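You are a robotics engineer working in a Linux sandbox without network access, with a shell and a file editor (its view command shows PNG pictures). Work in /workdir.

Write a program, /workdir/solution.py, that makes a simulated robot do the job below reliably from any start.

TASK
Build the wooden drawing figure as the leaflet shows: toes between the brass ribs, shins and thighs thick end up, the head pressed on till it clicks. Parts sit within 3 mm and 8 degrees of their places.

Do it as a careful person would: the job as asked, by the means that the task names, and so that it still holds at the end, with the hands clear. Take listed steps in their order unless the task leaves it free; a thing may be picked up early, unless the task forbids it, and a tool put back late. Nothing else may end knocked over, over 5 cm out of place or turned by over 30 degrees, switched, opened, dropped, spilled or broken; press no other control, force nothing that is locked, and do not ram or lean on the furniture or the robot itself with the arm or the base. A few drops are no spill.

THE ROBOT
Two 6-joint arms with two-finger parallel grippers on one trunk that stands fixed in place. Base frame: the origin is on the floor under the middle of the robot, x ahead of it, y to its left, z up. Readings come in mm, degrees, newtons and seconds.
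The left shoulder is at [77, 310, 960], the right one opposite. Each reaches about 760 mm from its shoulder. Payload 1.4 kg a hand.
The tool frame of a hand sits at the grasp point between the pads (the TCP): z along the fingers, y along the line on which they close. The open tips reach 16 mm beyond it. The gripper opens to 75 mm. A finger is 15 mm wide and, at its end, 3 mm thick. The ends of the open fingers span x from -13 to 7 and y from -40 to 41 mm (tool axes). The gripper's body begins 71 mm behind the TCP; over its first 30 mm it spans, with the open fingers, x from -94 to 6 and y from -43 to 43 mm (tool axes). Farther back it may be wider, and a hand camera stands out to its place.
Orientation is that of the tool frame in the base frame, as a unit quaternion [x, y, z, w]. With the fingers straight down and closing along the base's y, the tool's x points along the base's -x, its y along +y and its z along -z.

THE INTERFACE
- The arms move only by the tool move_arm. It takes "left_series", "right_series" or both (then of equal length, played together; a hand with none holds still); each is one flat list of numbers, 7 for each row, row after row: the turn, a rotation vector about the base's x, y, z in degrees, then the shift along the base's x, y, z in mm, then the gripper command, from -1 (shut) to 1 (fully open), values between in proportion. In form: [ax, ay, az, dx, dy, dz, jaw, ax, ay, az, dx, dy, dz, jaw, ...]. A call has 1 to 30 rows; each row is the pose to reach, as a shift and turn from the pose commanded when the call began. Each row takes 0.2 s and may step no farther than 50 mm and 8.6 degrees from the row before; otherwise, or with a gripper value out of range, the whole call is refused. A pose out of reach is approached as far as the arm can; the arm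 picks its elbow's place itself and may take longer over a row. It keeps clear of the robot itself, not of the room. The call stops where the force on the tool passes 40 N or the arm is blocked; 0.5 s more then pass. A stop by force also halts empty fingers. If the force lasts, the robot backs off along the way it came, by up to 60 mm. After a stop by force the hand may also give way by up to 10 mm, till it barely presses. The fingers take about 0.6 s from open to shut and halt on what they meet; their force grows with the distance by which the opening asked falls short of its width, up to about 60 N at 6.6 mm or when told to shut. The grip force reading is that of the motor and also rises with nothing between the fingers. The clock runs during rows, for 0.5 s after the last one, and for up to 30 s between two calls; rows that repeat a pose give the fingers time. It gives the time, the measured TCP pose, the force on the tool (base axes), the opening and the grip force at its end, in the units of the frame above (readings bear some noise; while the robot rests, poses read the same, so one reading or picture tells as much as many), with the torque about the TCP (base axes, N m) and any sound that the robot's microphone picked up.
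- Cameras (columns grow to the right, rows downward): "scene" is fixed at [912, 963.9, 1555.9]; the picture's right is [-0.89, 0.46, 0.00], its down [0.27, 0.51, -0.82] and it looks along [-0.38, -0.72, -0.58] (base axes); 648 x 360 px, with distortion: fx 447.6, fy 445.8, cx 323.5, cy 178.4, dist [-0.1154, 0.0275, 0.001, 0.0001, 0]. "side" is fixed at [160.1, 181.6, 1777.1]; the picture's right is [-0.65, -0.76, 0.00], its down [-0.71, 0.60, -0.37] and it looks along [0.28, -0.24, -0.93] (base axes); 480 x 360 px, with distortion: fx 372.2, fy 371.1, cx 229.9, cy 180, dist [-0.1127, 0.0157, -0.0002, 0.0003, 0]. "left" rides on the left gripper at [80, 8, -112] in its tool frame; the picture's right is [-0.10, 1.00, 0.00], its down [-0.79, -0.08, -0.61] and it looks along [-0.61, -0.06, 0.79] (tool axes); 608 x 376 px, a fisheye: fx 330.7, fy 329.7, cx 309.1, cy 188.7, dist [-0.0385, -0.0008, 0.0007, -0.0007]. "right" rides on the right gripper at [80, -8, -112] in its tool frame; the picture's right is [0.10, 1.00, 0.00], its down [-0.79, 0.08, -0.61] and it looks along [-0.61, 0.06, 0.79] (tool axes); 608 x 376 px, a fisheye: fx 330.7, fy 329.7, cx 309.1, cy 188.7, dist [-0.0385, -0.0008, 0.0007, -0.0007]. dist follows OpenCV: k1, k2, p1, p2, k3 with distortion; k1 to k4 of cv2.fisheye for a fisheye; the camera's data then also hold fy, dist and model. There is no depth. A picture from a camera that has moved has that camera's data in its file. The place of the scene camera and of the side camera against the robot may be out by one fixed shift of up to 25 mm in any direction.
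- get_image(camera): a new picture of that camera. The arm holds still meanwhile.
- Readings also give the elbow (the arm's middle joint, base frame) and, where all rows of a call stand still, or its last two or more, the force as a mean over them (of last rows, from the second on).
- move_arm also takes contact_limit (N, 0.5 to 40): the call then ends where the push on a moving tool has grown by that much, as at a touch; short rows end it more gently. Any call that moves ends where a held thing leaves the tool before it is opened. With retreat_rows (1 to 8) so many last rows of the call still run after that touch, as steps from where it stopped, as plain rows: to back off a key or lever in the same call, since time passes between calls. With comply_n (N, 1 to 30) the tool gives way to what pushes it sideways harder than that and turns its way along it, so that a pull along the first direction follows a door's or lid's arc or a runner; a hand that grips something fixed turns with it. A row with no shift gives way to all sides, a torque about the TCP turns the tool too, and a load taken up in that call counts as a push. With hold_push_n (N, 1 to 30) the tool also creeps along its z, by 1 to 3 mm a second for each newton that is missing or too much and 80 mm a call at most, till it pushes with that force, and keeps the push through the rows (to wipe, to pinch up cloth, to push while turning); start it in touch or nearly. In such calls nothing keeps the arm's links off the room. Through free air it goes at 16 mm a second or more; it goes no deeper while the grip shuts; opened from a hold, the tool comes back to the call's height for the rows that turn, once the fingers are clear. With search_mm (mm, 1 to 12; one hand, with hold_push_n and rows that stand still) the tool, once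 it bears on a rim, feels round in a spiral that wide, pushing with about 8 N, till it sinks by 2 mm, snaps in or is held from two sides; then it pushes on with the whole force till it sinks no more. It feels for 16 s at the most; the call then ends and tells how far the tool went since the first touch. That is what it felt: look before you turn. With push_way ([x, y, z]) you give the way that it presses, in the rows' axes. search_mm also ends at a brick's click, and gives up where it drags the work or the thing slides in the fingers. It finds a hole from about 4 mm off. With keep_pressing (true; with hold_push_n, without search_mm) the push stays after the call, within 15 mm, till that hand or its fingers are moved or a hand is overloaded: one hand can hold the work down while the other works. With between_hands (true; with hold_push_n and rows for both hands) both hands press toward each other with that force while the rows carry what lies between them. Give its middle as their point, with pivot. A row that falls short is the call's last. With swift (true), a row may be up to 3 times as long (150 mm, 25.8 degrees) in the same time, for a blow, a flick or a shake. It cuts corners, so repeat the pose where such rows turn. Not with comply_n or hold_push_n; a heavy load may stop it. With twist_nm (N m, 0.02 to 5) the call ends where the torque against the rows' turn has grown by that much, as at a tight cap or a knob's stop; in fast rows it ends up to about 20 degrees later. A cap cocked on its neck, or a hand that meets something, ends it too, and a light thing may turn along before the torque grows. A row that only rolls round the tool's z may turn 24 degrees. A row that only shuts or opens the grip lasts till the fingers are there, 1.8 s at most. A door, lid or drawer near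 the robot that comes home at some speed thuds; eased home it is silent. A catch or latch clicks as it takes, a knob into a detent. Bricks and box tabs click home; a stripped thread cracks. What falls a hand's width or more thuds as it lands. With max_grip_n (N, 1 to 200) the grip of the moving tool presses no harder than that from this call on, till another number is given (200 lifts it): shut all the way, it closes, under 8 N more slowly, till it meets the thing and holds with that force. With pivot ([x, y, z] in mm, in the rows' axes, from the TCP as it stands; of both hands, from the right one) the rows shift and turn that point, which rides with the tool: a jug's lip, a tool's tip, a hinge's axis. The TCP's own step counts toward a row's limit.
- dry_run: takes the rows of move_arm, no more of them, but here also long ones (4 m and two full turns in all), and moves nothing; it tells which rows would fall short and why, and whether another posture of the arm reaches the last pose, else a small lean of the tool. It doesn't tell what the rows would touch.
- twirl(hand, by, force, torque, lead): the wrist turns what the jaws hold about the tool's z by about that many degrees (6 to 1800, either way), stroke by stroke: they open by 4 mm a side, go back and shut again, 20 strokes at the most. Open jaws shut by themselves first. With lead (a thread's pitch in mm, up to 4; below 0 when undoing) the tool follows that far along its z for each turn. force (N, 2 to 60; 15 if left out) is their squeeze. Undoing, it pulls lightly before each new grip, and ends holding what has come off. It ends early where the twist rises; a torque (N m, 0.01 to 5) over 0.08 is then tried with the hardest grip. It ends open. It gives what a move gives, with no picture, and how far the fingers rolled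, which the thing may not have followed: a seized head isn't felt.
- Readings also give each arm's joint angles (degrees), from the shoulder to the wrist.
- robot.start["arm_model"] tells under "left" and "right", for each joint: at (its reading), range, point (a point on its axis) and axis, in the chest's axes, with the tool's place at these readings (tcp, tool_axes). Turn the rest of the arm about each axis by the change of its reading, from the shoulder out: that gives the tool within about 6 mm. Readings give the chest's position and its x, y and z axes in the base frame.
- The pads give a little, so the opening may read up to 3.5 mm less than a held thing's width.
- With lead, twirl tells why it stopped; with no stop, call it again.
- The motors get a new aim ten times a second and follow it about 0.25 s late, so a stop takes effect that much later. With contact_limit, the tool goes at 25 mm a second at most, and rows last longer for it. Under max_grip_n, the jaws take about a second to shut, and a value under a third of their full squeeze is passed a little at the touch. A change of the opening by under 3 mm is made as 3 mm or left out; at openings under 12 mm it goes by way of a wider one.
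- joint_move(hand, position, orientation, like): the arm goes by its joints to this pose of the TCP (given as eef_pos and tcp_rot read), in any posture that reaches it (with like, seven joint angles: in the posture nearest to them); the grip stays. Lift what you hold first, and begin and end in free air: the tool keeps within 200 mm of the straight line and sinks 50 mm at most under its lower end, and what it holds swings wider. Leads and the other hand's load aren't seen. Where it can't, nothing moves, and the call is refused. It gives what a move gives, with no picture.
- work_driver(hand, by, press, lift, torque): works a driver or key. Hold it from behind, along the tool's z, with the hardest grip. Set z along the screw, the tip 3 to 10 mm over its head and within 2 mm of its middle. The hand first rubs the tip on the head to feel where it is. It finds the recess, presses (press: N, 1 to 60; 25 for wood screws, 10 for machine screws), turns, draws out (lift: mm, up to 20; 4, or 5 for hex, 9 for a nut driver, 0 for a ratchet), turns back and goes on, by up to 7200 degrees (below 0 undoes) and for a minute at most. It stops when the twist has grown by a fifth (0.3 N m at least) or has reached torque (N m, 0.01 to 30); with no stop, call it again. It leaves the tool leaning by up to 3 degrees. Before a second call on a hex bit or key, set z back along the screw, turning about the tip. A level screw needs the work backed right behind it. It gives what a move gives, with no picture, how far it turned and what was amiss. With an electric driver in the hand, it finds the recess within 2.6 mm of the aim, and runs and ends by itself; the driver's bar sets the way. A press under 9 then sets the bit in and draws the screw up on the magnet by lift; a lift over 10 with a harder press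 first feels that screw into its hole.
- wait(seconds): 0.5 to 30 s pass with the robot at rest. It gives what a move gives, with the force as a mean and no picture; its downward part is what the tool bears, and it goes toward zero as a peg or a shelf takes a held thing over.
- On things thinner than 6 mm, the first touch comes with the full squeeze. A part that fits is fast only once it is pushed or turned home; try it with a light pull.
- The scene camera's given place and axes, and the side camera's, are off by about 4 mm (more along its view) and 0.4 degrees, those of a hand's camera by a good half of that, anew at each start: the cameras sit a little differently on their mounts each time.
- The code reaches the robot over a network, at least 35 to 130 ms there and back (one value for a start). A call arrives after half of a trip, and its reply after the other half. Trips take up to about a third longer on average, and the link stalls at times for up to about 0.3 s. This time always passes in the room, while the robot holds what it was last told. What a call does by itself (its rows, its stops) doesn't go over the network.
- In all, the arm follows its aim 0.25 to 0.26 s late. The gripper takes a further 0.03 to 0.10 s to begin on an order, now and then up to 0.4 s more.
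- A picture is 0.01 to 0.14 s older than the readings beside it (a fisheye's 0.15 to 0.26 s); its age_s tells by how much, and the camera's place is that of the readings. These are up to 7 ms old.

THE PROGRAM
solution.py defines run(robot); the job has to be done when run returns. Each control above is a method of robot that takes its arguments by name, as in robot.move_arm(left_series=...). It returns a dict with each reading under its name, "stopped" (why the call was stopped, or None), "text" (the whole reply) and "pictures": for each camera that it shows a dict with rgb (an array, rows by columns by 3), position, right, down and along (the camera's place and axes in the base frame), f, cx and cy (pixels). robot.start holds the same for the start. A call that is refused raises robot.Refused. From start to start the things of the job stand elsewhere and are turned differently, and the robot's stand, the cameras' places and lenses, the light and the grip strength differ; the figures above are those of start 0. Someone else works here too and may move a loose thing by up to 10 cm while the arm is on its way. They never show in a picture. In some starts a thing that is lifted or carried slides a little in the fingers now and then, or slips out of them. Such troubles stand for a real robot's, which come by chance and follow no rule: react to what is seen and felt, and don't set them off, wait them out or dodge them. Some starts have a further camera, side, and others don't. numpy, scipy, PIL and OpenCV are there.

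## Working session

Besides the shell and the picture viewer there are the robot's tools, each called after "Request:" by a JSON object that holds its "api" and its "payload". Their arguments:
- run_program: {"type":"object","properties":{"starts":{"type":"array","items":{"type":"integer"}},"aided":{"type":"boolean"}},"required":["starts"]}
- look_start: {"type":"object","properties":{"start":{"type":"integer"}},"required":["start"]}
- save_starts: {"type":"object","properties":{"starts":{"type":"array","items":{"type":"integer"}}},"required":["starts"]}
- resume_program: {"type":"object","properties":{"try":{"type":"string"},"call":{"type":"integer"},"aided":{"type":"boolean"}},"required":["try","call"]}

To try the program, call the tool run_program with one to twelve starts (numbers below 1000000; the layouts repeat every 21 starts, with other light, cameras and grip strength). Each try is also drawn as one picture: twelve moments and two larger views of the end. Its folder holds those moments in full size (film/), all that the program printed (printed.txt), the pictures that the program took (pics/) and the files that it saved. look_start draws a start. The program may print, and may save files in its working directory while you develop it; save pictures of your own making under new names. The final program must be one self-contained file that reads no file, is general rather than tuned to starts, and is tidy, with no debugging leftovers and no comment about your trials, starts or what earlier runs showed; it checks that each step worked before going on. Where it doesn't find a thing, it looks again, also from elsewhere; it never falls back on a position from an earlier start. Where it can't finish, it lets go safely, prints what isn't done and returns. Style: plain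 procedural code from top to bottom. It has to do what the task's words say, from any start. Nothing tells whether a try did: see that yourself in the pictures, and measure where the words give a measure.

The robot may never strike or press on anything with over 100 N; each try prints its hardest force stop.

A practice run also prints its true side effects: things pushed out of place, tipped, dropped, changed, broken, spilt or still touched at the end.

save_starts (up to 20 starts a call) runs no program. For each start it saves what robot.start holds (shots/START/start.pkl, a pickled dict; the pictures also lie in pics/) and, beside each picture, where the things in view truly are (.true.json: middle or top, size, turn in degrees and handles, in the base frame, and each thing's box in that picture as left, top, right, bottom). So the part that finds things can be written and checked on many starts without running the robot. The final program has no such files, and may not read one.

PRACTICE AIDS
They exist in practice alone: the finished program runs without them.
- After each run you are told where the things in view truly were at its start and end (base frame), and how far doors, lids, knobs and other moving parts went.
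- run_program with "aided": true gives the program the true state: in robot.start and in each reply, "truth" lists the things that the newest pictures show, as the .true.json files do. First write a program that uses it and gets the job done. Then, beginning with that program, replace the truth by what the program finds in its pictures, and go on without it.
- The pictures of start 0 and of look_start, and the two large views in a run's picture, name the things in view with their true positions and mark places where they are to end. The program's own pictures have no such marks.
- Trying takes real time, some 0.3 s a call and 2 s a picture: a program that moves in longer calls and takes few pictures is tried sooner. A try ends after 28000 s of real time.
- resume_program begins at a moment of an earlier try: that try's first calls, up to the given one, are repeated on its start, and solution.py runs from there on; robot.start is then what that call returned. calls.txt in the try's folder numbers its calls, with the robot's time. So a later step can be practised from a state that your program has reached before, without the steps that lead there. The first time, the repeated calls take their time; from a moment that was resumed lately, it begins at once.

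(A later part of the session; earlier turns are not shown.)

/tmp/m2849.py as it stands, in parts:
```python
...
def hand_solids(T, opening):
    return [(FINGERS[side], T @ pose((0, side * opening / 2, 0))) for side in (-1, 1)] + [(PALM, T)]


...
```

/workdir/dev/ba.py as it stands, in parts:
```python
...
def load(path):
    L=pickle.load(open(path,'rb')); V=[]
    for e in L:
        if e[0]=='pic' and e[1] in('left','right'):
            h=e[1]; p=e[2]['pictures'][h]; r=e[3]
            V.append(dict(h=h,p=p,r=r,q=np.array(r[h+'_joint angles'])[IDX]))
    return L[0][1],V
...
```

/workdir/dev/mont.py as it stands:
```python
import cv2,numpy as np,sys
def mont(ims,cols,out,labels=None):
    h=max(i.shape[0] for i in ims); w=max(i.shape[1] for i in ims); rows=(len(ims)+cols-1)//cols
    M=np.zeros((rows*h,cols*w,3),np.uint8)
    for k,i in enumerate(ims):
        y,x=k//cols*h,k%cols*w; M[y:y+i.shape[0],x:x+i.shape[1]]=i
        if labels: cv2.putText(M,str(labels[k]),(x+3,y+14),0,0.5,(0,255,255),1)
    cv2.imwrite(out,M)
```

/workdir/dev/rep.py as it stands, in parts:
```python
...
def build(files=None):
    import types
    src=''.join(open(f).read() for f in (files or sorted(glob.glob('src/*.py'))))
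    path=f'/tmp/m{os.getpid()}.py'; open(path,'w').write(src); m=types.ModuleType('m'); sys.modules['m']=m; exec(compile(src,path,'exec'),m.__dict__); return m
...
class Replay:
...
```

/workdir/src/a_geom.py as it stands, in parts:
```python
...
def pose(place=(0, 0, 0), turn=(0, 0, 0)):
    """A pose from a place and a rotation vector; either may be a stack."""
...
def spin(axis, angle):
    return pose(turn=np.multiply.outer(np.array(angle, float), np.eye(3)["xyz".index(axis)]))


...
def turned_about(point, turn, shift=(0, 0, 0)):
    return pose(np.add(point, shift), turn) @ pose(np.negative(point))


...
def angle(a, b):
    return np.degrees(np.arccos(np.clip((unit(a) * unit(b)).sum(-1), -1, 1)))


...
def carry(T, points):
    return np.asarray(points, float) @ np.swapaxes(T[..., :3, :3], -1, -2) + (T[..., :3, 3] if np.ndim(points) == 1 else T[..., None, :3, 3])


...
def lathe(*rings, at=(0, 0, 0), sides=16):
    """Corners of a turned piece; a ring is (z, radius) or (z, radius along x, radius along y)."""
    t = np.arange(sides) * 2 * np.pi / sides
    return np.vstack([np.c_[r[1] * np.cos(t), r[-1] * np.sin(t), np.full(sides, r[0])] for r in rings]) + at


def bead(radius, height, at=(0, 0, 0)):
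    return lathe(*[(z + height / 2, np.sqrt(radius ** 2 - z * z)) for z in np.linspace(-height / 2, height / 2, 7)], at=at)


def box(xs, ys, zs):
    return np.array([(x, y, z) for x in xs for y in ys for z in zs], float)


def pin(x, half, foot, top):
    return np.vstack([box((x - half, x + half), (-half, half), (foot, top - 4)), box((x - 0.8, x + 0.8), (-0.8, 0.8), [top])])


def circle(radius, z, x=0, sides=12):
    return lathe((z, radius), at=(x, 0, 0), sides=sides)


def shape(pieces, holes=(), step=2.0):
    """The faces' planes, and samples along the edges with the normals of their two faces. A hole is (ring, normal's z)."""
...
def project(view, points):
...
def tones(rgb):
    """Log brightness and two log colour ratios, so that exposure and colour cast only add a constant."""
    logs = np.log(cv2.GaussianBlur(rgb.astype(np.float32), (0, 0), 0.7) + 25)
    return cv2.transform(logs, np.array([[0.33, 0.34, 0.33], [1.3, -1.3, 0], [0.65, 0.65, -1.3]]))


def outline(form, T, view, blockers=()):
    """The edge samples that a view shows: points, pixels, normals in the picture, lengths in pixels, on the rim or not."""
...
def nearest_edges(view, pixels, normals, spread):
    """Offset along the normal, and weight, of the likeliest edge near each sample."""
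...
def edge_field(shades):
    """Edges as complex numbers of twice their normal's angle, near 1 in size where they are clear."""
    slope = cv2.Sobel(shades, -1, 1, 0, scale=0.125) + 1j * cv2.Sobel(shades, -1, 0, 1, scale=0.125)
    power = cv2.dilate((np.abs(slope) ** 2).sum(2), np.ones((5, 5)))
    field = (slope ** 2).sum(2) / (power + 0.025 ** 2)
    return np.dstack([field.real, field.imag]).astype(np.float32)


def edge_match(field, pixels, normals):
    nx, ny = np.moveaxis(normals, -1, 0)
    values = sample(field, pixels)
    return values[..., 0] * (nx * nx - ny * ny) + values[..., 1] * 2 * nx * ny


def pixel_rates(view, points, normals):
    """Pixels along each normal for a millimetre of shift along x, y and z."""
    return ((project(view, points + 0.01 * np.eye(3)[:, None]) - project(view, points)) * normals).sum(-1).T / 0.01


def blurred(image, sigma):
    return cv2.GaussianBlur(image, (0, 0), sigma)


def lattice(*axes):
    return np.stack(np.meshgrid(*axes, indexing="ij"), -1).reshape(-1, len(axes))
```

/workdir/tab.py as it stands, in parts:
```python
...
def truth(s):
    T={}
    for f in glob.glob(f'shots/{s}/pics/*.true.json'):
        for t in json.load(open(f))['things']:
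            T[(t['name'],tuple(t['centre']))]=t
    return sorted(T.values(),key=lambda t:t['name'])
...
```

```bash
cd /workdir && cat dev/rep.py dev/cal.py dev/tap.py tab.py && python3 tab.py 0
```

```text
import sys,pickle,os,glob,json,time,importlib
import numpy as np, cv2
os.chdir('/workdir'); sys.path[:0]=['/workdir','/workdir/dev']
np.set_printoptions(precision=2,suppress=True,linewidth=200)
from mont import mont
from tab import truth
def build(files=None):
    import types
    src=''.join(open(f).read() for f in (files or sorted(glob.glob('src/*.py'))))
    path=f'/tmp/m{os.getpid()}.py'; open(path,'w').write(src); m=types.ModuleType('m'); sys.modules['m']=m; exec(compile(src,path,'exec'),m.__dict__); return m
class Done(BaseException): pass
class Replay:
    class Refused(Exception): pass
    def __init__(s,run):
        s.dir=glob.glob(f'runs/{run}')[0]; s.log=pickle.load(open(s.dir+'/log.pkl','rb')); s.start=s.log[0][2]; s.i=0
        s.pics=sorted([f for f in glob.glob(s.dir+'/pics/*.png') if not os.path.basename(f).startswith('000')],key=lambda f:int(os.path.basename(f).split('_')[0])); s.np=0
    def __getattr__(s,name):
        if name.startswith('__'): raise AttributeError
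        def call(**k):
            s.i+=1
            if s.i>=len(s.log) or s.log[s.i][0]!=name: raise Done(f'{s.i} {name}')
            r=s.log[s.i][2]
            if isinstance(r,str): raise s.Refused(r)
            if name=='get_image':
                c=k['camera']; f=s.pics[s.np]; s.np+=1
                if c not in f: raise Done(f'{s.i} camera')
                r={**r,'pictures':{c:{**r['pictures'][c],'rgb':np.ascontiguousarray(cv2.imread(f)[...,::-1])}}}
            return r
        return call
def overlay(m,v,items,X,half,size=300):
    z=m.unit(X-v.T[:3,3]); x=m.unit(np.cross(z,m.UP)); y=np.cross(z,x); g=np.linspace(-half,half,size)
    im=cv2.remap(np.ascontiguousarray(v.rgb[...,::-1]),m.project(v,X+g[None,:,None]*x+g[:,None,None]*y).astype(np.float32),None,cv2.INTER_CUBIC)
    for form,T in items:
        P,_,_,_,rim=m.outline(form,T,v)[:5]; D=P-v.T[:3,3]; D=D/(D@z)[:,None]*m.norm(X-v.T[:3,3])
        for a,b,r in zip(D@x,D@y,rim):
            if abs(a)<half and abs(b)<half: cv2.circle(im,(int(round((a/half+1)/2*(size-1)*4)),int(round((b/half+1)/2*(size-1)*4))),3,(255,0,255) if r else (255,255,0),-1,cv2.LINE_AA,2)
    return im
def top(m,v,z=730,res=1.,box=(200,900,-650,720)):
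    X,Y=np.meshgrid(np.arange(box[1],box[0],-res),np.arange(box[3],box[2],-res),indexing='ij'); uv=m.project(v,np.dstack([X,Y,np.full_like(X,z)])).astype(np.float32)
    return cv2.remap(np.ascontiguousarray(v.rgb[...,::-1]),uv,None,cv2.INTER_LINEAR),cv2.remap(m.open_pixels(v),uv,None,cv2.INTER_NEAREST)
from rep import *
m=build()
for s in map(int,sys.argv[1:]):
    r=Replay(f'01[23]_start{s}'); arms=[m.new_arm(r,n) for n in('left','right')]; views=m.survey(arms); t=time.time()
    P,e=m.calibrate(arms,views)
    near=P[(P[:,0]>250)&(P[:,0]<650)&(abs(P[:,1])<600)&(P[:,2]>700)&(P[:,2]<760)]
    print(s,'t %.1f e %.2f n %d'%(time.time()-t,e,len(P)),np.histogram(near[:,2],np.arange(720,750,2))[0])
    for a in arms: print('   ',a.offsets,a.flex[1:5],a.mount[:3,3]-m.camera_mount(a.side)[:3,3],m.turn_of(a.mount@m.inv(m.camera_mount(a.side))))
    for a in arms: a.robot=None
    for v in views: del v.marks,v.rays,v.tones,v.edges
    pickle.dump((arms,views,P),open(f'dev/cal{s}.pkl','wb'))


import pickle as _pickle, time as _time, traceback as _tb
np.set_printoptions(precision=2, suppress=True, linewidth=200)
class _Tap:
    def __init__(s, r):
        s.r = r; s.start = r.start; s.Refused = r.Refused; s.log = [('start', {}, s.slim(r.start))]
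    def slim(s, r):
        return {**r, 'pictures': {c: {k: v for k, v in p.items() if k != 'rgb'} for c, p in r.get('pictures', {}).items()}}
    def __getattr__(s, name):
        def call(**k):
            try: r = getattr(s.r, name)(**k)
            except s.Refused as e:
                s.log.append((name, k, str(e))); raise
            s.log.append((name, k, s.slim(r))); return r
        return call
_run = run
def run(robot):
    global TAP
    TAP = _Tap(robot); t = _time.time()
    try: _run(TAP)
    except Exception: print(_tb.format_exc())
    _pickle.dump(TAP.log, open('log.pkl', 'wb')); print('real %.0f cpu %.0f' % (_time.time() - t, _time.process_time()))
import json,glob,sys,pickle
def truth(s):
    T={}
    for f in glob.glob(f'shots/{s}/pics/*.true.json'):
        for t in json.load(open(f))['things']:
            T[(t['name'],tuple(t['centre']))]=t
    return sorted(T.values(),key=lambda t:t['name'])
if __name__=='__main__':
  for s in map(int,sys.argv[1:]):
    d=pickle.load(open(f'shots/{s}/start.pkl','rb'))
    print('==',s,d['left_eef_pos'],d['right_eef_pos'],{c:p['position'].tolist() for c,p in d['pictures'].items() if c in('scene','side')})
    for t in truth(s): print('  ',t['name'],t['centre'],t['size'],t['yaw'],t['tilt'],t['foot_top_z'],{k:v for k,v in t.items() if k not in('name','centre','size','yaw','tilt','foot_top_z','box')} or '')
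== 0 [272.8, 451.0, 1014.7] [251.6, -475.1, 965.9] {'scene': [912.0, 963.9, 1555.9], 'side': [160.1, 181.6, 1777.1]}
   figure stand [477.0, -92.0, 817.0] [130.0, 130.0, 175.0] 173.0 0 [730.0, 905.0] 
   large waist ball [618.0, -309.0, 738.0] [26.0, 26.0, 16.0] -3.0 0 [730.0, 746.0] 
   small joint ball [588.0, -62.0, 736.0] [18.0, 18.0, 13.0] 114.0 0 [730.0, 743.0] 
   small joint ball [315.0, 256.0, 736.0] [18.0, 18.0, 13.0] -68.0 0 [730.0, 743.0] 
   small joint ball [608.0, 188.0, 739.0] [18.0, 18.0, 13.0] 90.0 80 [726.0, 752.0] 
   small joint ball [374.0, 282.0, 745.0] [18.0, 18.0, 13.0] 104.0 0 [739.0, 752.0] 
   wooden arm [540.0, -383.0, 811.0] [43.0, 22.0, 117.0] -90.0 4 [751.0, 871.0] 
   wooden arm [540.0, -328.0, 811.0] [43.0, 22.0, 117.0] 90.0 4 [751.0, 871.0] 
   wooden chest [325.0, -221.0, 759.0] [91.0, 32.0, 58.0] -98.0 0 [730.0, 788.0] 
   wooden foot [366.0, 7.0, 738.0] [18.0, 45.0, 16.0] -91.0 0 [730.0, 746.0] 
   wooden foot [474.0, 65.0, 745.0] [18.0, 45.0, 16.0] 129.0 33 [728.0, 761.0] 
   wooden pelvis [341.0, -372.0, 781.0] [62.0, 29.0, 102.0] -31.0 0 [730.0, 832.0] 
   wooden shin [419.0, 159.0, 759.0] [17.0, 17.0, 41.0] -81.0 0 [739.0, 780.0] 
   wooden shin [470.0, 288.0, 759.0] [17.0, 17.0, 41.0] -81.0 0 [739.0, 780.0] 
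   wooden thigh [545.0, 168.0, 766.0] [26.0, 26.0, 54.0] 40.0 0 [739.0, 793.0] 
   wooden thigh [410.0, 218.0, 766.0] [26.0, 26.0, 54.0] -81.0 0 [739.0, 793.0] 
```

View /workdir/start0/pics/000_scene.png

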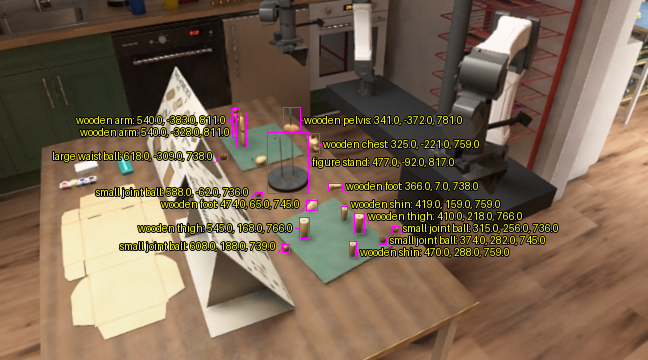

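```bash
cd /workdir && cat > /tmp/v.py <<'E'
import sys; sys.path.insert(0,'/workdir/dev')
from rep import *
m=build()
arms,views,P=pickle.load(open('dev/cal0.pkl','rb'))
mont([v.rgb[::-1,::-1,::-1].copy() for v in views[:14]][0:12],3,'/tmp/a.png',[str(i) for i in range(12)])
mont([v.rgb[::-1,::-1,::-1].copy() for v in views[14:]][0:12],3,'/tmp/b.png',[str(i+14) for i in range(12)])
E
cat dev/mont.py; python3 /tmp/v.py; cat tab2.py; python3 tab2.py | head -50
```

```text
import cv2,numpy as np,sys
def mont(ims,cols,out,labels=None):
    h=max(i.shape[0] for i in ims); w=max(i.shape[1] for i in ims); rows=(len(ims)+cols-1)//cols
    M=np.zeros((rows*h,cols*w,3),np.uint8)
    for k,i in enumerate(ims):
        y,x=k//cols*h,k%cols*w; M[y:y+i.shape[0],x:x+i.shape[1]]=i
        if labels: cv2.putText(M,str(labels[k]),(x+3,y+14),0,0.5,(0,255,255),1)
    cv2.imwrite(out,M)
from tab import *
ab={'figure stand':'ST','large waist ball':'W','small joint ball':'b','wooden arm':'A','wooden chest':'C','wooden foot':'F','wooden pelvis':'P','wooden shin':'s','wooden thigh':'t'}
for s in map(int,sys.argv[1:]):
    d=pickle.load(open(f'shots/{s}/start.pkl','rb'))
    print('==',s,list(d['pictures']), ' '.join(f"{ab.get(t['name'],t['name'])}({t['centre'][0]:.0f},{t['centre'][1]:.0f},{t['centre'][2]:.0f};y{t['yaw']:.0f}"+(f" T{t['tilt']}" if t['tilt'] and ab.get(t['name'])!='A' else '')+')' for t in truth(s)))
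```

View /tmp/a.png

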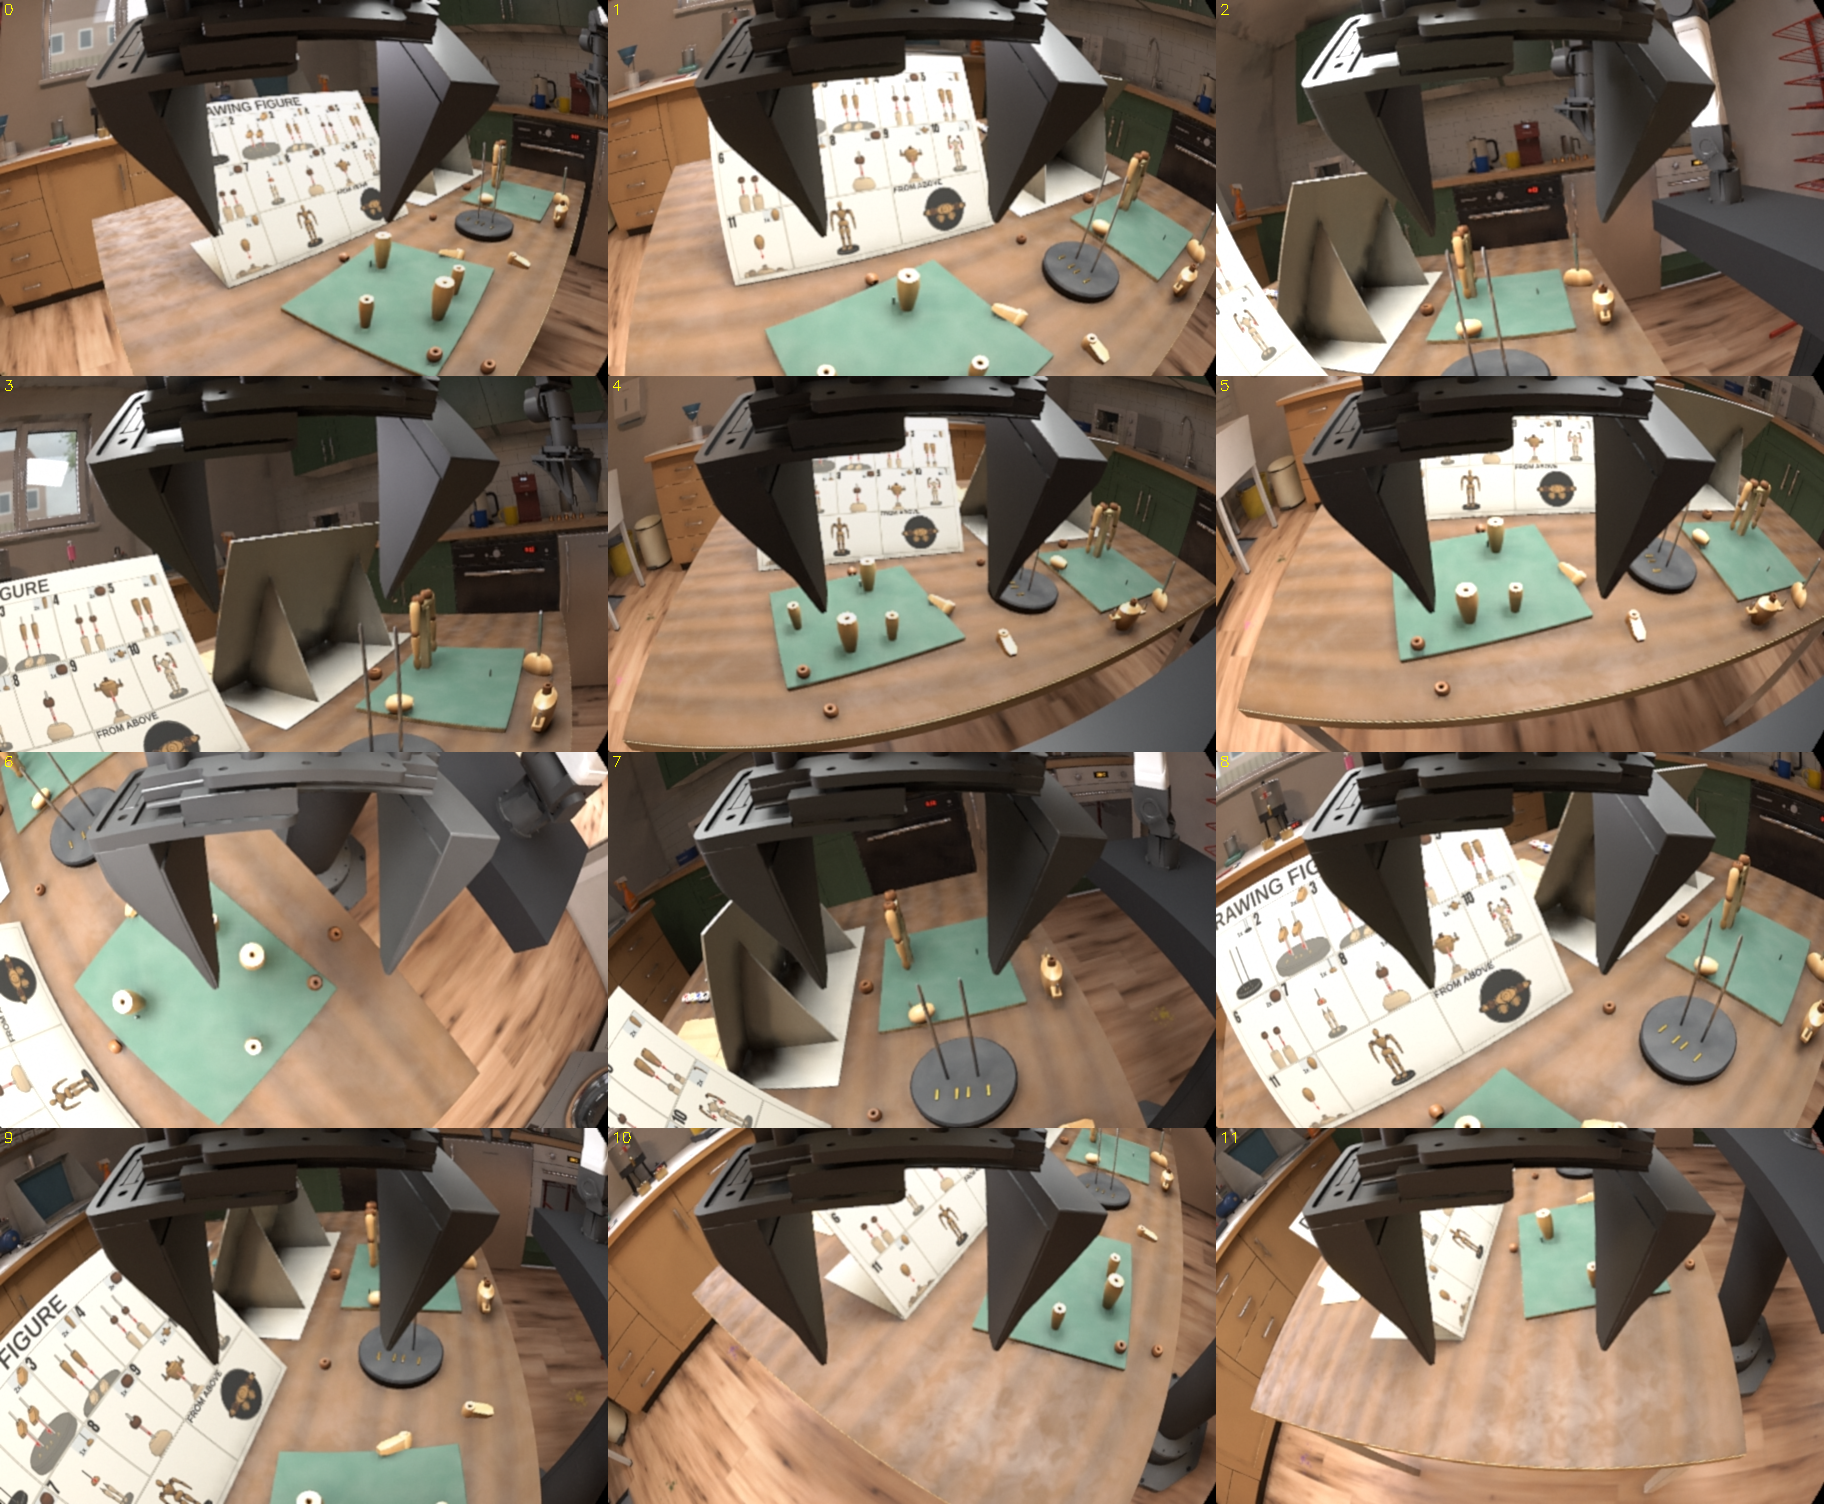

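View /tmp/b.png

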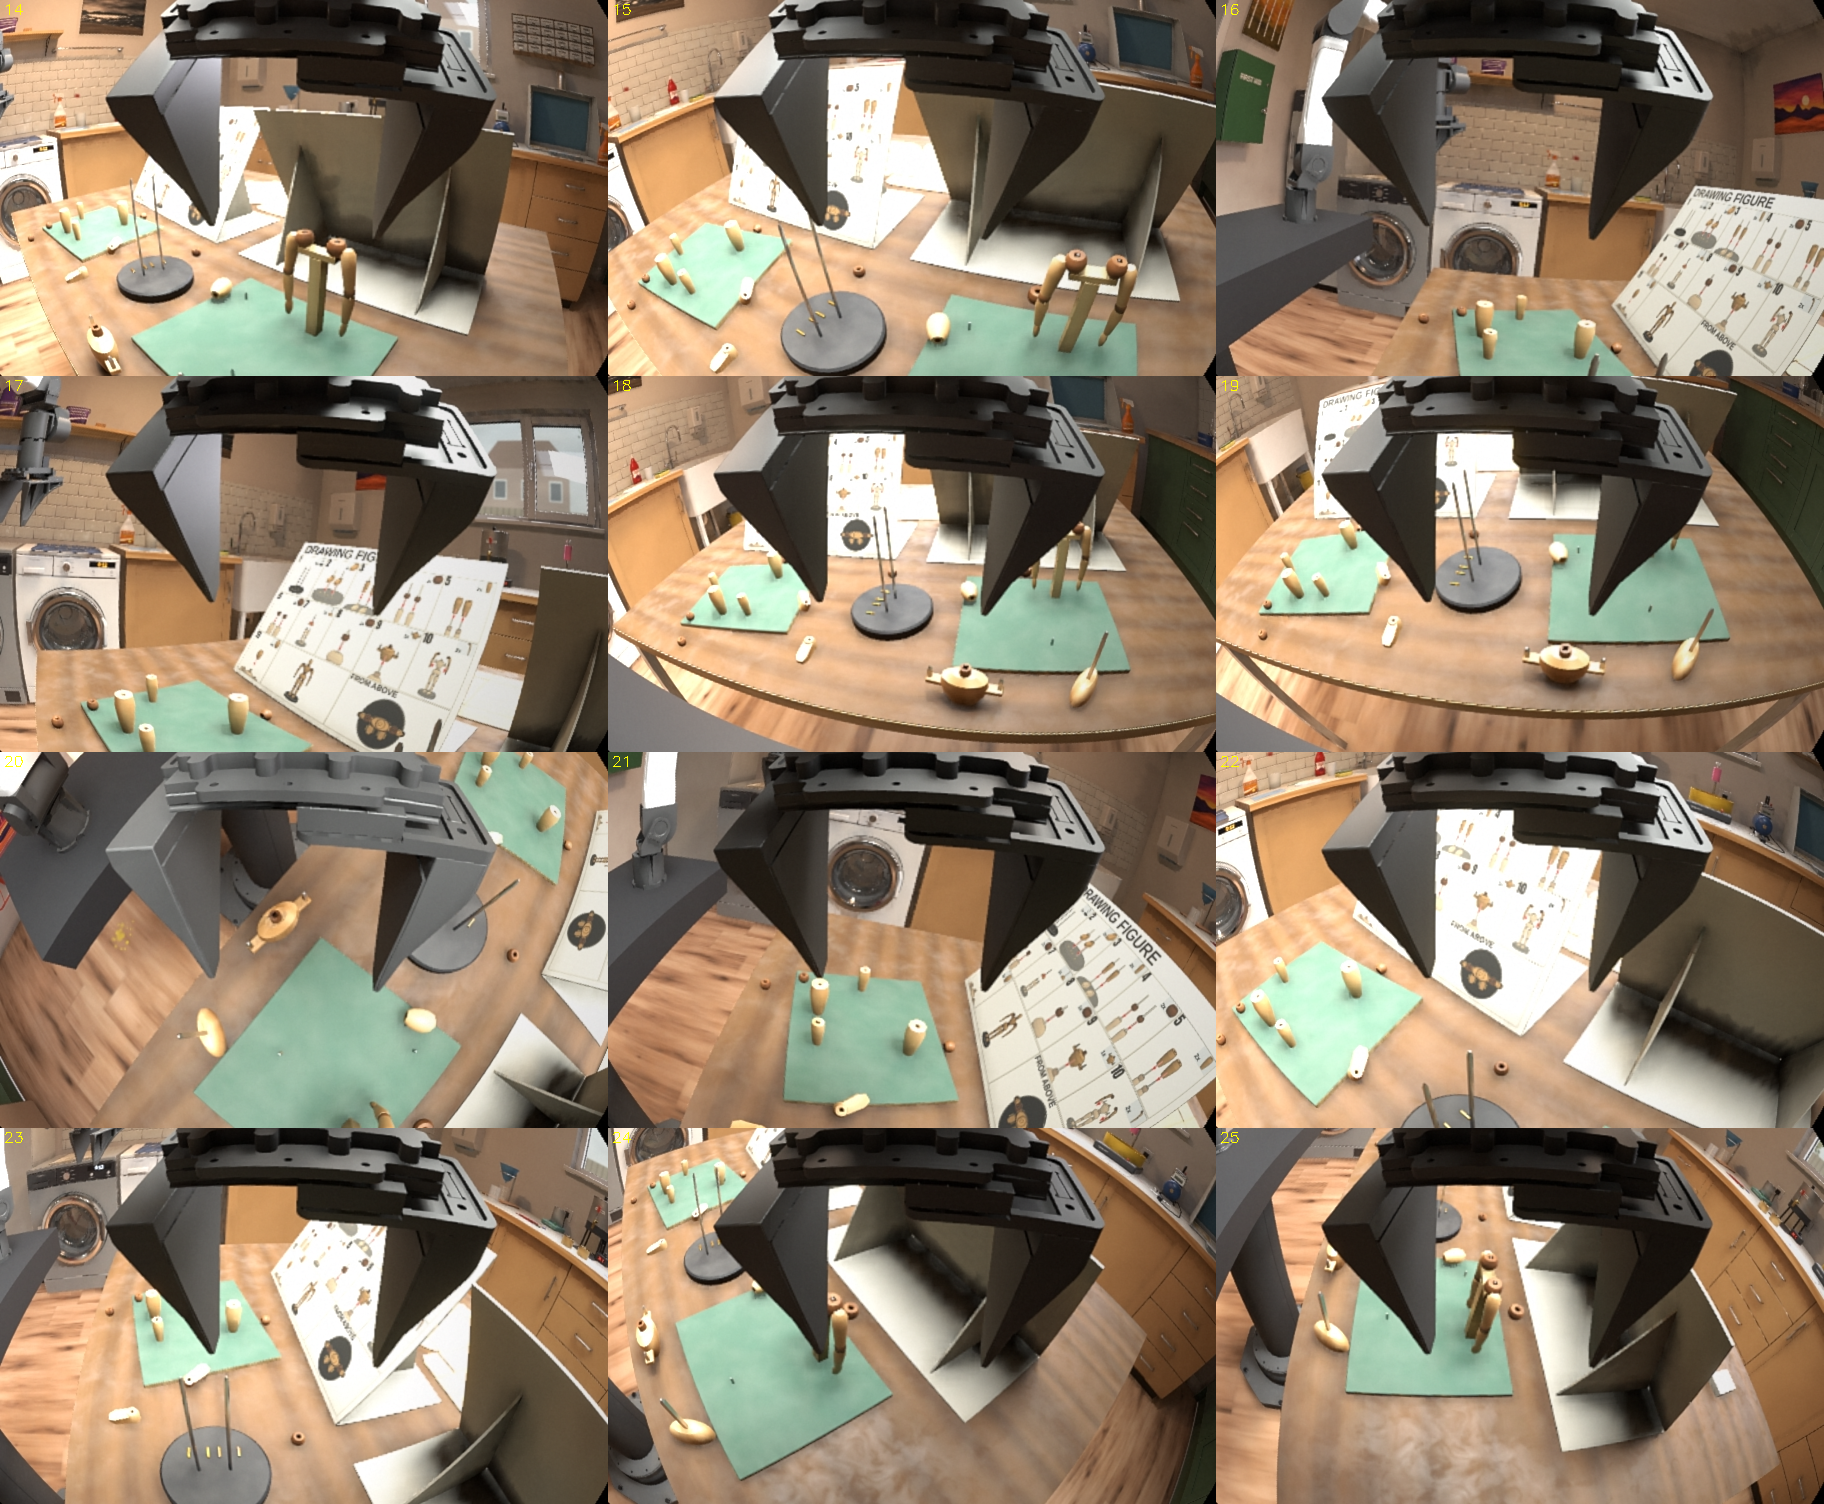

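```bash
cd /workdir && cat > src/d_parts.py <<'E'


# ---------------------------------------------------------------- the kit's shapes; origins at the bottom of the bore, z along it

def bores(*heights, radius=2.8, xs=(0,)):
    return [(circle(radius, z, x), 1 if z else -1) for z in heights for x in xs]


def limb(*rings):
    """A round piece whose rings (z, x of the middle, radii) need not share an axis."""
    return np.vstack([lathe((z, *radii), at=(x, 0, 0), sides=12) for z, x, *radii in rings])


FORMS = {
    "foot": shape([lathe((0, 9), (11.8, 8.5), (15.5, 7.1)),
                   np.vstack([box((-8, 8), [-4], (0, 12.8)), box((-8.8, 8.8), [-27], (0, 8.8)), box((-4.9, 4.9), [-36.3], (0, 5.3))])], bores(0, 15.5)),
    "shin": shape([lathe((0, 5.8), (15, 7.5), (30.6, 8.7), (41, 8.0))], bores(0, 41)),
    "ball": shape([bead(9, 12.8)], bores(0, 12.8), step=1.5),
    "thigh": shape([lathe((0, 7.8), (20, 11.1), (39, 13.2), (54, 11.7))], bores(0, 54)),
    "pelvis": shape([lathe((0, 28.5, 13), (6.7, 31.3, 14.8), (17.7, 29.2, 13.2), (27.6, 21.3, 9.1), sides=24), pin(0, 2.4, 27, 102)], bores(0, xs=(-18, 18))),
    "waist": shape([bead(13, 16)], bores(0, 16, radius=3.8)),
    "chest": shape([lathe((0, 17.2, 10.6), (16.8, 25.8, 14.8), (29, 28, 16.2), (40.7, 26.8, 15.4), (48.2, 15.3, 8.6), sides=24), lathe((48, 6.1), (58, 6.1)),
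                    box((-45.2, 45.2), (-6.4, 6.4), (25.1, 29.7)), pin(-41, 2.4, 29, 46.8), pin(41, 2.4, 29, 46.8)], bores(0, 58, radius=3.6)),
    "arm": shape([bead(10.8, 14.7), limb((10.5, 14.8, 4.9), (4.6, 14.9, 8.4), (-8.5, 17.6, 8.1), (-45, 25.2, 5.8)), bead(6, 10, at=(25.4, 0, -55)),
                  limb((-54, 25.4, 5.5), (-60, 25.5, 6.6), (-82.3, 26.5, 3.8)), limb((-82, 26.5, 3), (-95, 26.6, 3.2, 7), (-103, 26.3, 1.2, 3.1))], bores(14.7, radius=3.6)),
    "head": shape([lathe((0, 7.2), (5, 10.4), (12, 12.5), (20, 13.4), (27, 12.2), (32, 10.2), (36, 4))], bores(0, radius=3.8)),
    "stand": shape([lathe((0, 64.8), (14.7, 64.8), (17.5, 62.3), sides=48)] + [lathe((17, 1.6), (172, 1.6), (175, 0.4), at=(x, 0, 0), sides=6) for x in (-18, 18)]
                   + [box((x - 1, x + 1), (-29, -16), (17, 20)) for x in (-28.8, -6.6, 6.6, 28.8)], step=3),
    "holder": shape([box((-7.7, 7.7), (-7.7, 7.7), (0, 109)), box((-24, 24), (-7.2, 7.2), (108.4, 117))], step=3),
    "mat": shape([box((-125, 125), (-110, 110), (0, 9))], step=6),
}


def thing(kind, T):
    return SimpleNamespace(kind=kind, form=FORMS[kind], T=T)


def middle(item):
    return carry(item.T, item.form.middle)
E
cat > src/e_fit.py <<'E'


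# ---------------------------------------------------------------- finding poses in pictures

def in_the_way(view, others):
    return [(form, T, 1.5) for form, T in hand_solids(view.hand, view.width)] + [(other.form, other.T, 0.3) for other in others]


def fit(items, views, others=(), doubt=((5, 5, 5, 20, 20, 20),), drift=(0.3,), spreads=(2.5, 2, 1.5, 1, 1, 0.8)):
    """Moves the items till their edges lie on those of the pictures. doubt: for each item, how far it may be off (mm along and degrees about
    the base's axes); drift: the same for each view's place."""
    prior = np.r_[np.broadcast_to(doubt, (len(items), 6)).ravel(), np.repeat(np.broadcast_to(drift, len(views)), 3)] ** -2.0
    x, views = np.zeros(len(prior)), [SimpleNamespace(**vars(view)) for view in views]
    for spread in spreads:
        normal, pull = np.diag(prior), -prior * x
        for k, item in enumerate(items):
            for v, view in enumerate(views):
                points, pixels, normals, lengths, _ = outline(item.form, item.T, view, in_the_way(view, [o for o in (*items, *others) if o is not item]))
                if len(points) > 4:
                    offsets, weights = nearest_edges(view, pixels, normals, spread)
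                    rates = pixel_rates(view, points, normals)
                    weights = weights * lengths / (1.5 + 1.0 * (rates ** 2).sum(1))
                    rates = np.c_[rates, np.radians(np.cross(points - middle(item), rates)), -rates]
                    own = np.r_[6 * k + np.arange(6), 6 * len(items) + 3 * v + np.arange(3)]
                    normal[np.ix_(own, own)] += rates.T * weights @ rates
                    pull[own] += rates.T * weights @ offsets
        change = 1.2 * np.linalg.solve(normal, pull)
        x += change
        for item, step in zip(items, change[:6 * len(items)].reshape(-1, 6)):
            item.T = turned_about(middle(item), step[3:], step[:3]) @ item.T
        for view, step in zip(views, change[6 * len(items):].reshape(-1, 3)):
            view.T, view.hand = pose(step) @ view.T, pose(step) @ view.hand
    return views


def agreement(item, views, others=()):
    """For each view: the mean match of the item's outline with its edges, and the outline's length in pixels."""
    result = np.zeros((len(views), 2))
    for row, view in zip(result, views):
        _, pixels, normals, lengths, _ = outline(item.form, item.T, view, in_the_way(view, others))
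        if len(pixels):
            row[:] = np.average(np.max([edge_match(view.edges, pixels + k * normals, normals) for k in (-1, 0, 1)], 0), weights=lengths), lengths.sum()
    return result
E
cat >> dev/rep.py <<'E'
def load(m,s):
    arms,views,P=pickle.load(open(f'dev/cal{s}.pkl','rb'))
    for v in views: v.tones=m.tones(v.rgb); v.edges=m.edge_field(v.tones)
    return arms,views,P
KIND={'figure stand':'stand','large waist ball':'waist','small joint ball':'ball','wooden arm':'arm','wooden chest':'chest','wooden foot':'foot','wooden pelvis':'pelvis','wooden shin':'shin','wooden thigh':'thigh'}
def true_things(m,s):
    out=[]
    for t in truth(s):
        k=KIND[t['name']]; f=m.FORMS[k]; T=m.pose(t['centre'])@m.spin('z',t['yaw'])@m.pose(-f.middle); it=m.thing(k,T); it.tilt=t['tilt']; it.c=np.array(t['centre']); it.yaw=t['yaw']; out.append(it)
    return out
E
cat > dev/acc.py <<'E'
from rep import *
m=build()
for s in map(int,sys.argv[1:]):
    arms,views,P=load(m,s); rows=[]; t0=time.time()
    for it in true_things(m,s):
        if it.tilt or it.kind=='arm': continue
        ag=m.agreement(it,views); vs=[views[i] for i in np.argsort(-ag[:,1])[:10] if ag[i,1]>20]
        S=m.lattice(*[np.arange(-12,12.1,2)]*3); sc=0
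        for v in vs:
            p,px,n,l,_=m.outline(it.form,it.T,v,m.in_the_way(v,[])); k=max(1,len(p)//50)
            sc=sc+m.edge_match(m.blurred(v.edges,1.2),m.project(v,p[::k]+S[:,None]),n[::k])@l[::k]
        it.T=m.pose(S[sc.argmax()])@it.T; m.fit([it],vs)
        ag=m.agreement(it,vs); rows.append(np.r_[it.c,m.middle(it)-it.c,m.angle(it.T[:3,2],m.UP),np.average(ag[:,0],weights=ag[:,1])])
        if len(sys.argv)==2: print(it.kind,rows[-1],len(vs))
    R=np.array(rows); R=R[R[:,-1]>0.45]; A=np.c_[np.ones(len(R)),(R[:,:2]-(450,0))/100]; co=np.linalg.lstsq(A,R[:,3:6],rcond=None)[0]
    print(s,len(R),'mean',co[0],'/100x',co[1],'/100y',co[2],'res',(R[:,3:6]-A@co).std(0),'%.1fs'%(time.time()-t0))
E
python3 dev/acc.py 0; python3 dev/acc.py 1 2 3 4 5 6 7 8 9 10 12 13 18 19 20
```

```text
stand [477.   -92.   817.    -2.29   4.74  -9.99   1.06   0.62] 10
waist [ 618.   -309.    738.     -3.      5.06  -12.98    1.83    0.33] 10
ball [588.   -62.   736.    -3.79   5.58 -12.62   5.92   0.4 ] 10
ball [315.   256.   736.    -4.52   5.02  -5.13   5.17   0.39] 10
ball [374.   282.   745.    -5.19   5.32  -6.22   6.62   0.48] 10
chest [ 325.   -221.    759.     -2.22    3.18   -6.31    0.69    0.41] 10
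foot [366.     7.   738.    -4.92   4.56  -8.58   0.8    0.54] 10
pelvis [ 341.   -372.    781.     -0.66    3.22   -6.78    0.64    0.58] 10
shin [419.   159.   759.    -5.17   4.93  -8.28   2.26   0.57] 10
shin [470.   288.   759.    -5.92   5.31  -8.83   3.04   0.57] 10
thigh [545.   168.   766.    -4.72   6.09 -11.61   1.5    0.63] 10
thigh [410.   218.   766.    -4.99   4.96  -8.13   1.19   0.65] 10
0 8 mean [-3.53  4.84 -9.32] /100x [ 0.27  0.6  -2.47] /100y [-0.78  0.24  0.19] res [0.54 0.21 0.61] 2.0s
1 6 mean [-10.14  -7.53  -3.85] /100x [-0.15 -1.54 -0.9 ] /100y [ 1.54 -0.01 -0.41] res [0.39 0.62 0.81] 1.8s
2 2 mean [  5.47 -16.76  -2.66] /100x [-0.06  3.23  0.14] /100y [ 4.91  0.04 -1.84] res [0. 0. 0.] 2.0s
3 8 mean [-6.17 -2.2  -3.88] /100x [-0.35 -0.11 -1.3 ] /100y [ 1.9  -0.63  0.59] res [1.25 0.5  1.6 ] 2.6s
4 11 mean [-1.99 -4.66 -4.58] /100x [ 0.64 -1.48 -0.75] /100y [1.36 0.57 0.37] res [0.41 0.25 0.38] 2.0s
5 6 mean [ 1.18 17.88 -1.73] /100x [0.61 3.32 0.33] /100y [-4.01  0.38 -0.12] res [0.15 0.22 0.18] 2.3s
6 11 mean [ -8.8  -10.18  -5.47] /100x [ 0.16 -1.98 -1.36] /100y [ 1.94  0.2  -0.22] res [0.17 0.37 0.37] 2.6s
7 10 mean [-8.    4.75 -6.3 ] /100x [ 0.49  0.56 -1.85] /100y [-0.62  0.75  0.05] res [0.47 0.44 0.43] 2.6s
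8 8 mean [-2.83  0.25 -5.91] /100x [ 0.21  0.76 -1.82] /100y [-0.63 -0.14  0.03] res [0.43 0.26 0.35] 2.2s
9 8 mean [10.16 -6.97 -6.27] /100x [ 0.31 -1.2  -1.42] /100y [ 1.31 -0.02 -0.38] res [0.13 0.23 0.28] 2.7s
10 9 mean [ 7.74  0.2  -8.05] /100x [ 0.74 -0.65 -0.91] /100y [ 0.32  0.55 -0.06] res [0.22 0.08 0.44] 2.6s
12 8 mean [-1.59  5.78 -5.75] /100x [-0.41  1.07 -2.65] /100y [-1.4  -0.35 -0.15] res [0.4  0.31 0.35] 2.3s
13 6 mean [-21.68  -4.26   0.06] /100x [-0.15 -0.77 -0.82] /100y [ 1.35  0.23 -0.11] res [0.32 0.21 0.36] 2.5s
18 6 mean [-3.8   8.68 -3.96] /100x [ 0.61  0.51 -1.79] /100y [ 0.05 -0.42 -0.8 ] res [0.4  0.21 0.48] 2.8s
19 10 mean [ 2.19 -0.99 -6.3 ] /100x [ 0.02 -0.79 -1.45] /100y [0.74 0.08 0.16] res [0.17 0.3  0.46] 2.6s
20 8 mean [-4.16 -2.67 -7.12] /100x [ 0.34 -0.04 -1.84] /100y [ 0.02  0.03 -0.11] res [0.41 0.18 0.41] 2.3s
```

```bash
cd /workdir && ls runs/012_start5 runs/012_start5/pics | head -30; cat > /tmp/v.py <<'E'
import sys; sys.path.insert(0,'/workdir/dev')
from rep import *
m=build()
for s in (0,1,2,5,6,9,13):
    arms,views,P=pickle.load(open(f'dev/cal{s}.pkl','rb'))
    d=pickle.load(open(f'shots/{s}/start.pkl','rb')); r=Replay(f'01[23]_start{s}').start
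    print(s,[a.offsets for a in arms],d['chest position'],d['chest axes'][0],r['chest position'],r['chest axes'][0],d['left_eef_pos'],r['left_eef_pos'],d['pictures']['scene']['position'],r['pictures']['scene']['position'])
E
python3 /tmp/v.py; cat shots/13/pics/000_scene.true.json | head -c 900
```

```text
runs/012_start5:
calls.txt
film
film.png
log.pkl
pics
printed.txt
solution.py

runs/012_start5/pics:
000_left.json
000_left.png
000_right.json
000_right.png
000_scene.json
000_scene.png
000_side.json
000_side.png
007_left.json
007_left.png
010_left.json
010_left.png
014_left.json
014_left.png
018_left.json
018_left.png
021_left.json
021_left.png
025_left.json
025_left.png
0 [array([-0.68,  0.6 , -0.06, -0.11, -2.94,  1.37]), array([ 0.78,  0.43,  0.19, -0.85,  0.65,  1.41])] [-0.0, -0.0, 960.0] [1.0, -0.0004, 0.0] [-0.0, -0.0, 960.0] [1.0, -0.0004, 0.0] [272.8, 451.0, 1014.7] [272.8, 451.0, 1014.7] [ 912.   963.9 1555.9] [ 912.   963.9 1555.9]
1 [array([-1.24,  0.38,  0.26, -0.08, -0.42, -1.78]), array([ 1.25,  0.77,  0.11,  0.72,  2.92, -5.27])] [-0.1, -0.1, 960.0] [1.0, -0.0004, 0.0] [-0.1, -0.1, 960.0] [1.0, -0.0004, 0.0] [351.3, 185.6, 968.6] [351.3, 185.6, 968.6] [ 805.5 -485.8 1624.1] [ 805.5 -485.8 1624.1]
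2 [array([-2.25,  0.56, -1.94, -2.85,  1.44, -0.53]), array([-2.32,  0.01, -0.48,  2.12,  1.77,  0.16])] [0.2, 0.1, 960.0] [1.0, -0.0004, 0.0] [0.2, 0.1, 960.0] [1.0, -0.0004, 0.0] [281.8, 436.1, 966.6] [281.8, 436.1, 966.6] [1205.7  642.5 1644.6] [1205.7  642.5 1644.6]
5 [array([ 1.3 ,  0.57, -0.66,  2.72, -2.58,  5.74]), array([ 2.25,  0.07, -0.93, -2.73, -0.01,  1.43])] [-0.0, -0.0, 960.0] [1.0, -0.0004, 0.0] [-0.0, -0.0, 960.0] [1.0, -0.0004, 0.0] [304.0, 137.7, 968.3] [304.0, 137.7, 968.3] [ 929.8  210.  1601.8] [ 929.8  210.  1601.8]
6 [array([-0.69,  0.52, -0.2 , -0.25,  1.49,  1.03]), array([-0.71,  0.55, -0.16,  3.18,  1.3 , -2.22])] [0.2, -0.1, 960.0] [1.0, -0.0004, 0.0] [0.2, -0.1, 960.0] [1.0, -0.0004, 0.0] [283.1, 429.0, 965.8] [283.1, 429.0, 965.8] [ 565.7  591.7 1556.1] [ 565.7  591.7 1556.1]
9 [array([-0.15,  0.41, -0.24, -3.78,  1.67,  1.6 ]), array([-0.74, -0.22,  0.18, -2.27,  0.29, -0.06])] [-0.1, 0.0, 960.0] [1.0, 0.0, 0.0] [-0.1, 0.0, 960.0] [1.0, 0.0, 0.0] [300.1, 144.1, 988.0] [300.1, 144.1, 988.0] [ 864.8  297.8 1594.2] [ 864.8  297.8 1594.2]
13 [array([ 0.21,  0.12, -0.4 ,  4.08,  1.71,  0.48]), array([ 0.84,  0.38, -0.98,  4.69,  1.3 ,  0.12])] [-0.1, 0.1, 959.9] [1.0, -0.0004, 0.0] [-0.1, 0.1, 959.9] [1.0, -0.0004, 0.0] [250.2, 474.0, 1024.0] [250.2, 474.0, 1024.0] [ 797.9 -555.4 1510.9] [ 797.9 -555.4 1510.9]
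{"time_s": 0.0, "things": [{"name": "figure stand", "centre": [598.0, 48.0, 817.0], "size": [130.0, 130.0, 175.0], "yaw": -98.0, "tilt": 0, "foot_top_z": [730.0, 905.0], "box": [341, 152, 391, 223]}, {"name": "wooden foot", "centre": [466.0, 492.0, 738.0], "size": [18.0, 45.0, 16.0], "yaw": 166.0, "tilt": 0, "foot_top_z": [730.0, 746.0], "box": [376, 98, 386, 106]}, {"name": "wooden foot", "centre": [521.0, 322.0, 747.0], "size": [18.0, 45.0, 16.0], "yaw": -67.0, "tilt": 0, "foot_top_z": [739.0, 755.0], "box": [371, 129, 385, 136]}, {"name": "wooden shin", "centre": [469.0, 267.0, 759.0], "size": [17.0, 17.0, 41.0], "yaw": -86.0, "tilt": 0, "foot_top_z": [739.0, 780.0], "box": [354, 127, 359, 139]}, {"name": "wooden shin", "centre": [520.0, 407.0, 759.0], "size": [17.0, 17.0, 41.0], "yaw": -32.0, "tilt": 0, "foot_top_z": [739.0, 780.0], "box": [385, 107, 392, 120]}, {"name": "small joint
```

```bash
cd /workdir && cat > dev/acc.py <<'E'
from rep import *
m=build()
for s in map(int,sys.argv[1:]):
    arms,views,P=load(m,s); t0=time.time(); print('start',s)
    for it0 in true_things(m,s):
        if it0.tilt or it0.kind in('arm','ball','waist'): continue
        line=f'{it0.kind:7}{it0.c}'
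        for a in arms:
            it=m.thing(it0.kind,it0.T); own=[v for v in views if v.arm is a]
            ag=m.agreement(it,own); vs=[own[i] for i in np.argsort(-ag[:,1])[:8] if ag[i,1]>20]
            if len(vs)<3: line+=' '*30; continue
            S=m.lattice(np.arange(-30,30.1,2.5),np.arange(-30,30.1,2.5),np.arange(-14,5,2)); sc=0
            for v in vs:
                p,px,n,l,_=m.outline(it.form,it.T,v,m.in_the_way(v,[])); k=max(1,len(p)//50)
                sc=sc+m.edge_match(m.blurred(v.edges,1.2),m.project(v,p[::k]+S[:,None]),n[::k])@l[::k]
            it.T=m.pose(S[sc.argmax()])@it.T; m.fit([it],vs)
            ag=m.agreement(it,vs); line+=' | %6.1f %6.1f %6.1f  %.2f'%(*(m.middle(it)-it0.c),np.average(ag[:,0],weights=ag[:,1]))
        print(line)
E
python3 dev/acc.py 13 5 2
```

```text
start 13
stand  [598.  48. 817.] |  -17.4   -7.3   -0.8  0.61 |  -14.9    4.9   -3.7  0.58
chest  [ 469. -123.  768.] |  -20.6   -5.7   -0.3  0.45 |  -17.1    0.5   -1.4  0.44
foot   [466. 492. 738.] |  -15.1   -3.3   -0.6  0.53 |  -15.5   17.9  -10.9  0.33
foot   [521. 322. 747.] |  -17.3   -3.9   -1.3  0.57 |  -18.2    4.1   -6.2  0.51
pelvis [475.  92. 781.] |  -18.3   -4.8   -0.6  0.53 |  -17.3    2.5   -3.8  0.55
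shin   [469. 267. 759.] |  -16.6   -4.5   -0.4  0.63 |  -17.6    3.4   -3.6  0.51
shin   [520. 407. 759.] |  -15.6   -3.8   -0.6  0.61 |  -16.9    8.1   -6.6  0.40
thigh  [603. 294. 766.] |  -16.3   -5.8   -2.5  0.61 |  -16.6    4.7   -6.4  0.58
thigh  [465. 327. 766.] |  -16.5   -4.2   -0.5  0.66 |  -17.6    4.9   -5.2  0.56
start 5
stand  [449. -69. 817.] |    4.0   14.6   -3.7  0.23 |   29.8  -28.2   -3.1  0.11
chest  [ 404. -245.  768.] |    9.9   16.4   -2.4  0.45 |   11.0   15.3   -1.7  0.47
foot   [350.  44. 738.] |   -1.2   14.8   -1.9  0.57 |   -1.5   13.6   -1.1  0.50
foot   [330. -33. 738.] |    1.6   14.3   -1.8  0.54 |    1.5   13.1   -0.8  0.51
pelvis [ 607. -193.  781.] |    7.9   24.3   -4.1  0.47 |    9.3   23.6   -4.5  0.52
shin   [419. 150. 759.] |   -5.1   17.6   -1.8  0.67 |   -5.4   16.8   -1.2  0.60
shin   [492. 268. 759.] |  -10.0   21.3   -2.4  0.68 |  -10.3   21.4   -2.3  0.52
thigh  [571. 141. 766.] |   -4.9   24.5   -3.2  0.63 |   -4.4   24.0   -3.4  0.57
thigh  [420. 210. 766.] |   -7.1   18.0   -2.0  0.72 |   -7.5   16.9   -1.4  0.64
start 2
stand  [517. -97. 817.] |    2.2  -26.4   -1.7  0.54 |    0.6  -23.1   -0.9  0.58
chest  [ 462. -320.  768.] |   -8.4  -23.4   -1.0  0.41 |  -10.6  -21.5   -1.1  0.48
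foot   [ 404. -133.  738.] |   -0.2  -20.7   -1.6  0.49 |   -2.1  -18.5   -0.8  0.52
foot   [606. 197. 747.] |   13.0  -27.3   -3.3  0.54 |   14.8  -26.3   -4.5  0.57
pelvis [ 442. -200.  781.] |   -3.4  -23.0   -1.6  0.49 |   -5.2  -20.7   -0.8  0.54
shin   [460.  85. 759.] |    9.1  -22.2   -1.2  0.60 |    9.0  -20.6   -1.4  0.63
shin   [528. 193. 759.] |   13.4  -24.4   -1.8  0.63 |   14.6  -23.0   -2.5  0.56
thigh  [600.  85. 766.] |    9.4  -28.0   -3.3  0.62 |    9.7  -27.0   -3.9  0.63
thigh  [460. 145. 766.] |   11.8  -21.8   -1.7  0.69 |   11.8  -20.9   -1.5  0.67
```

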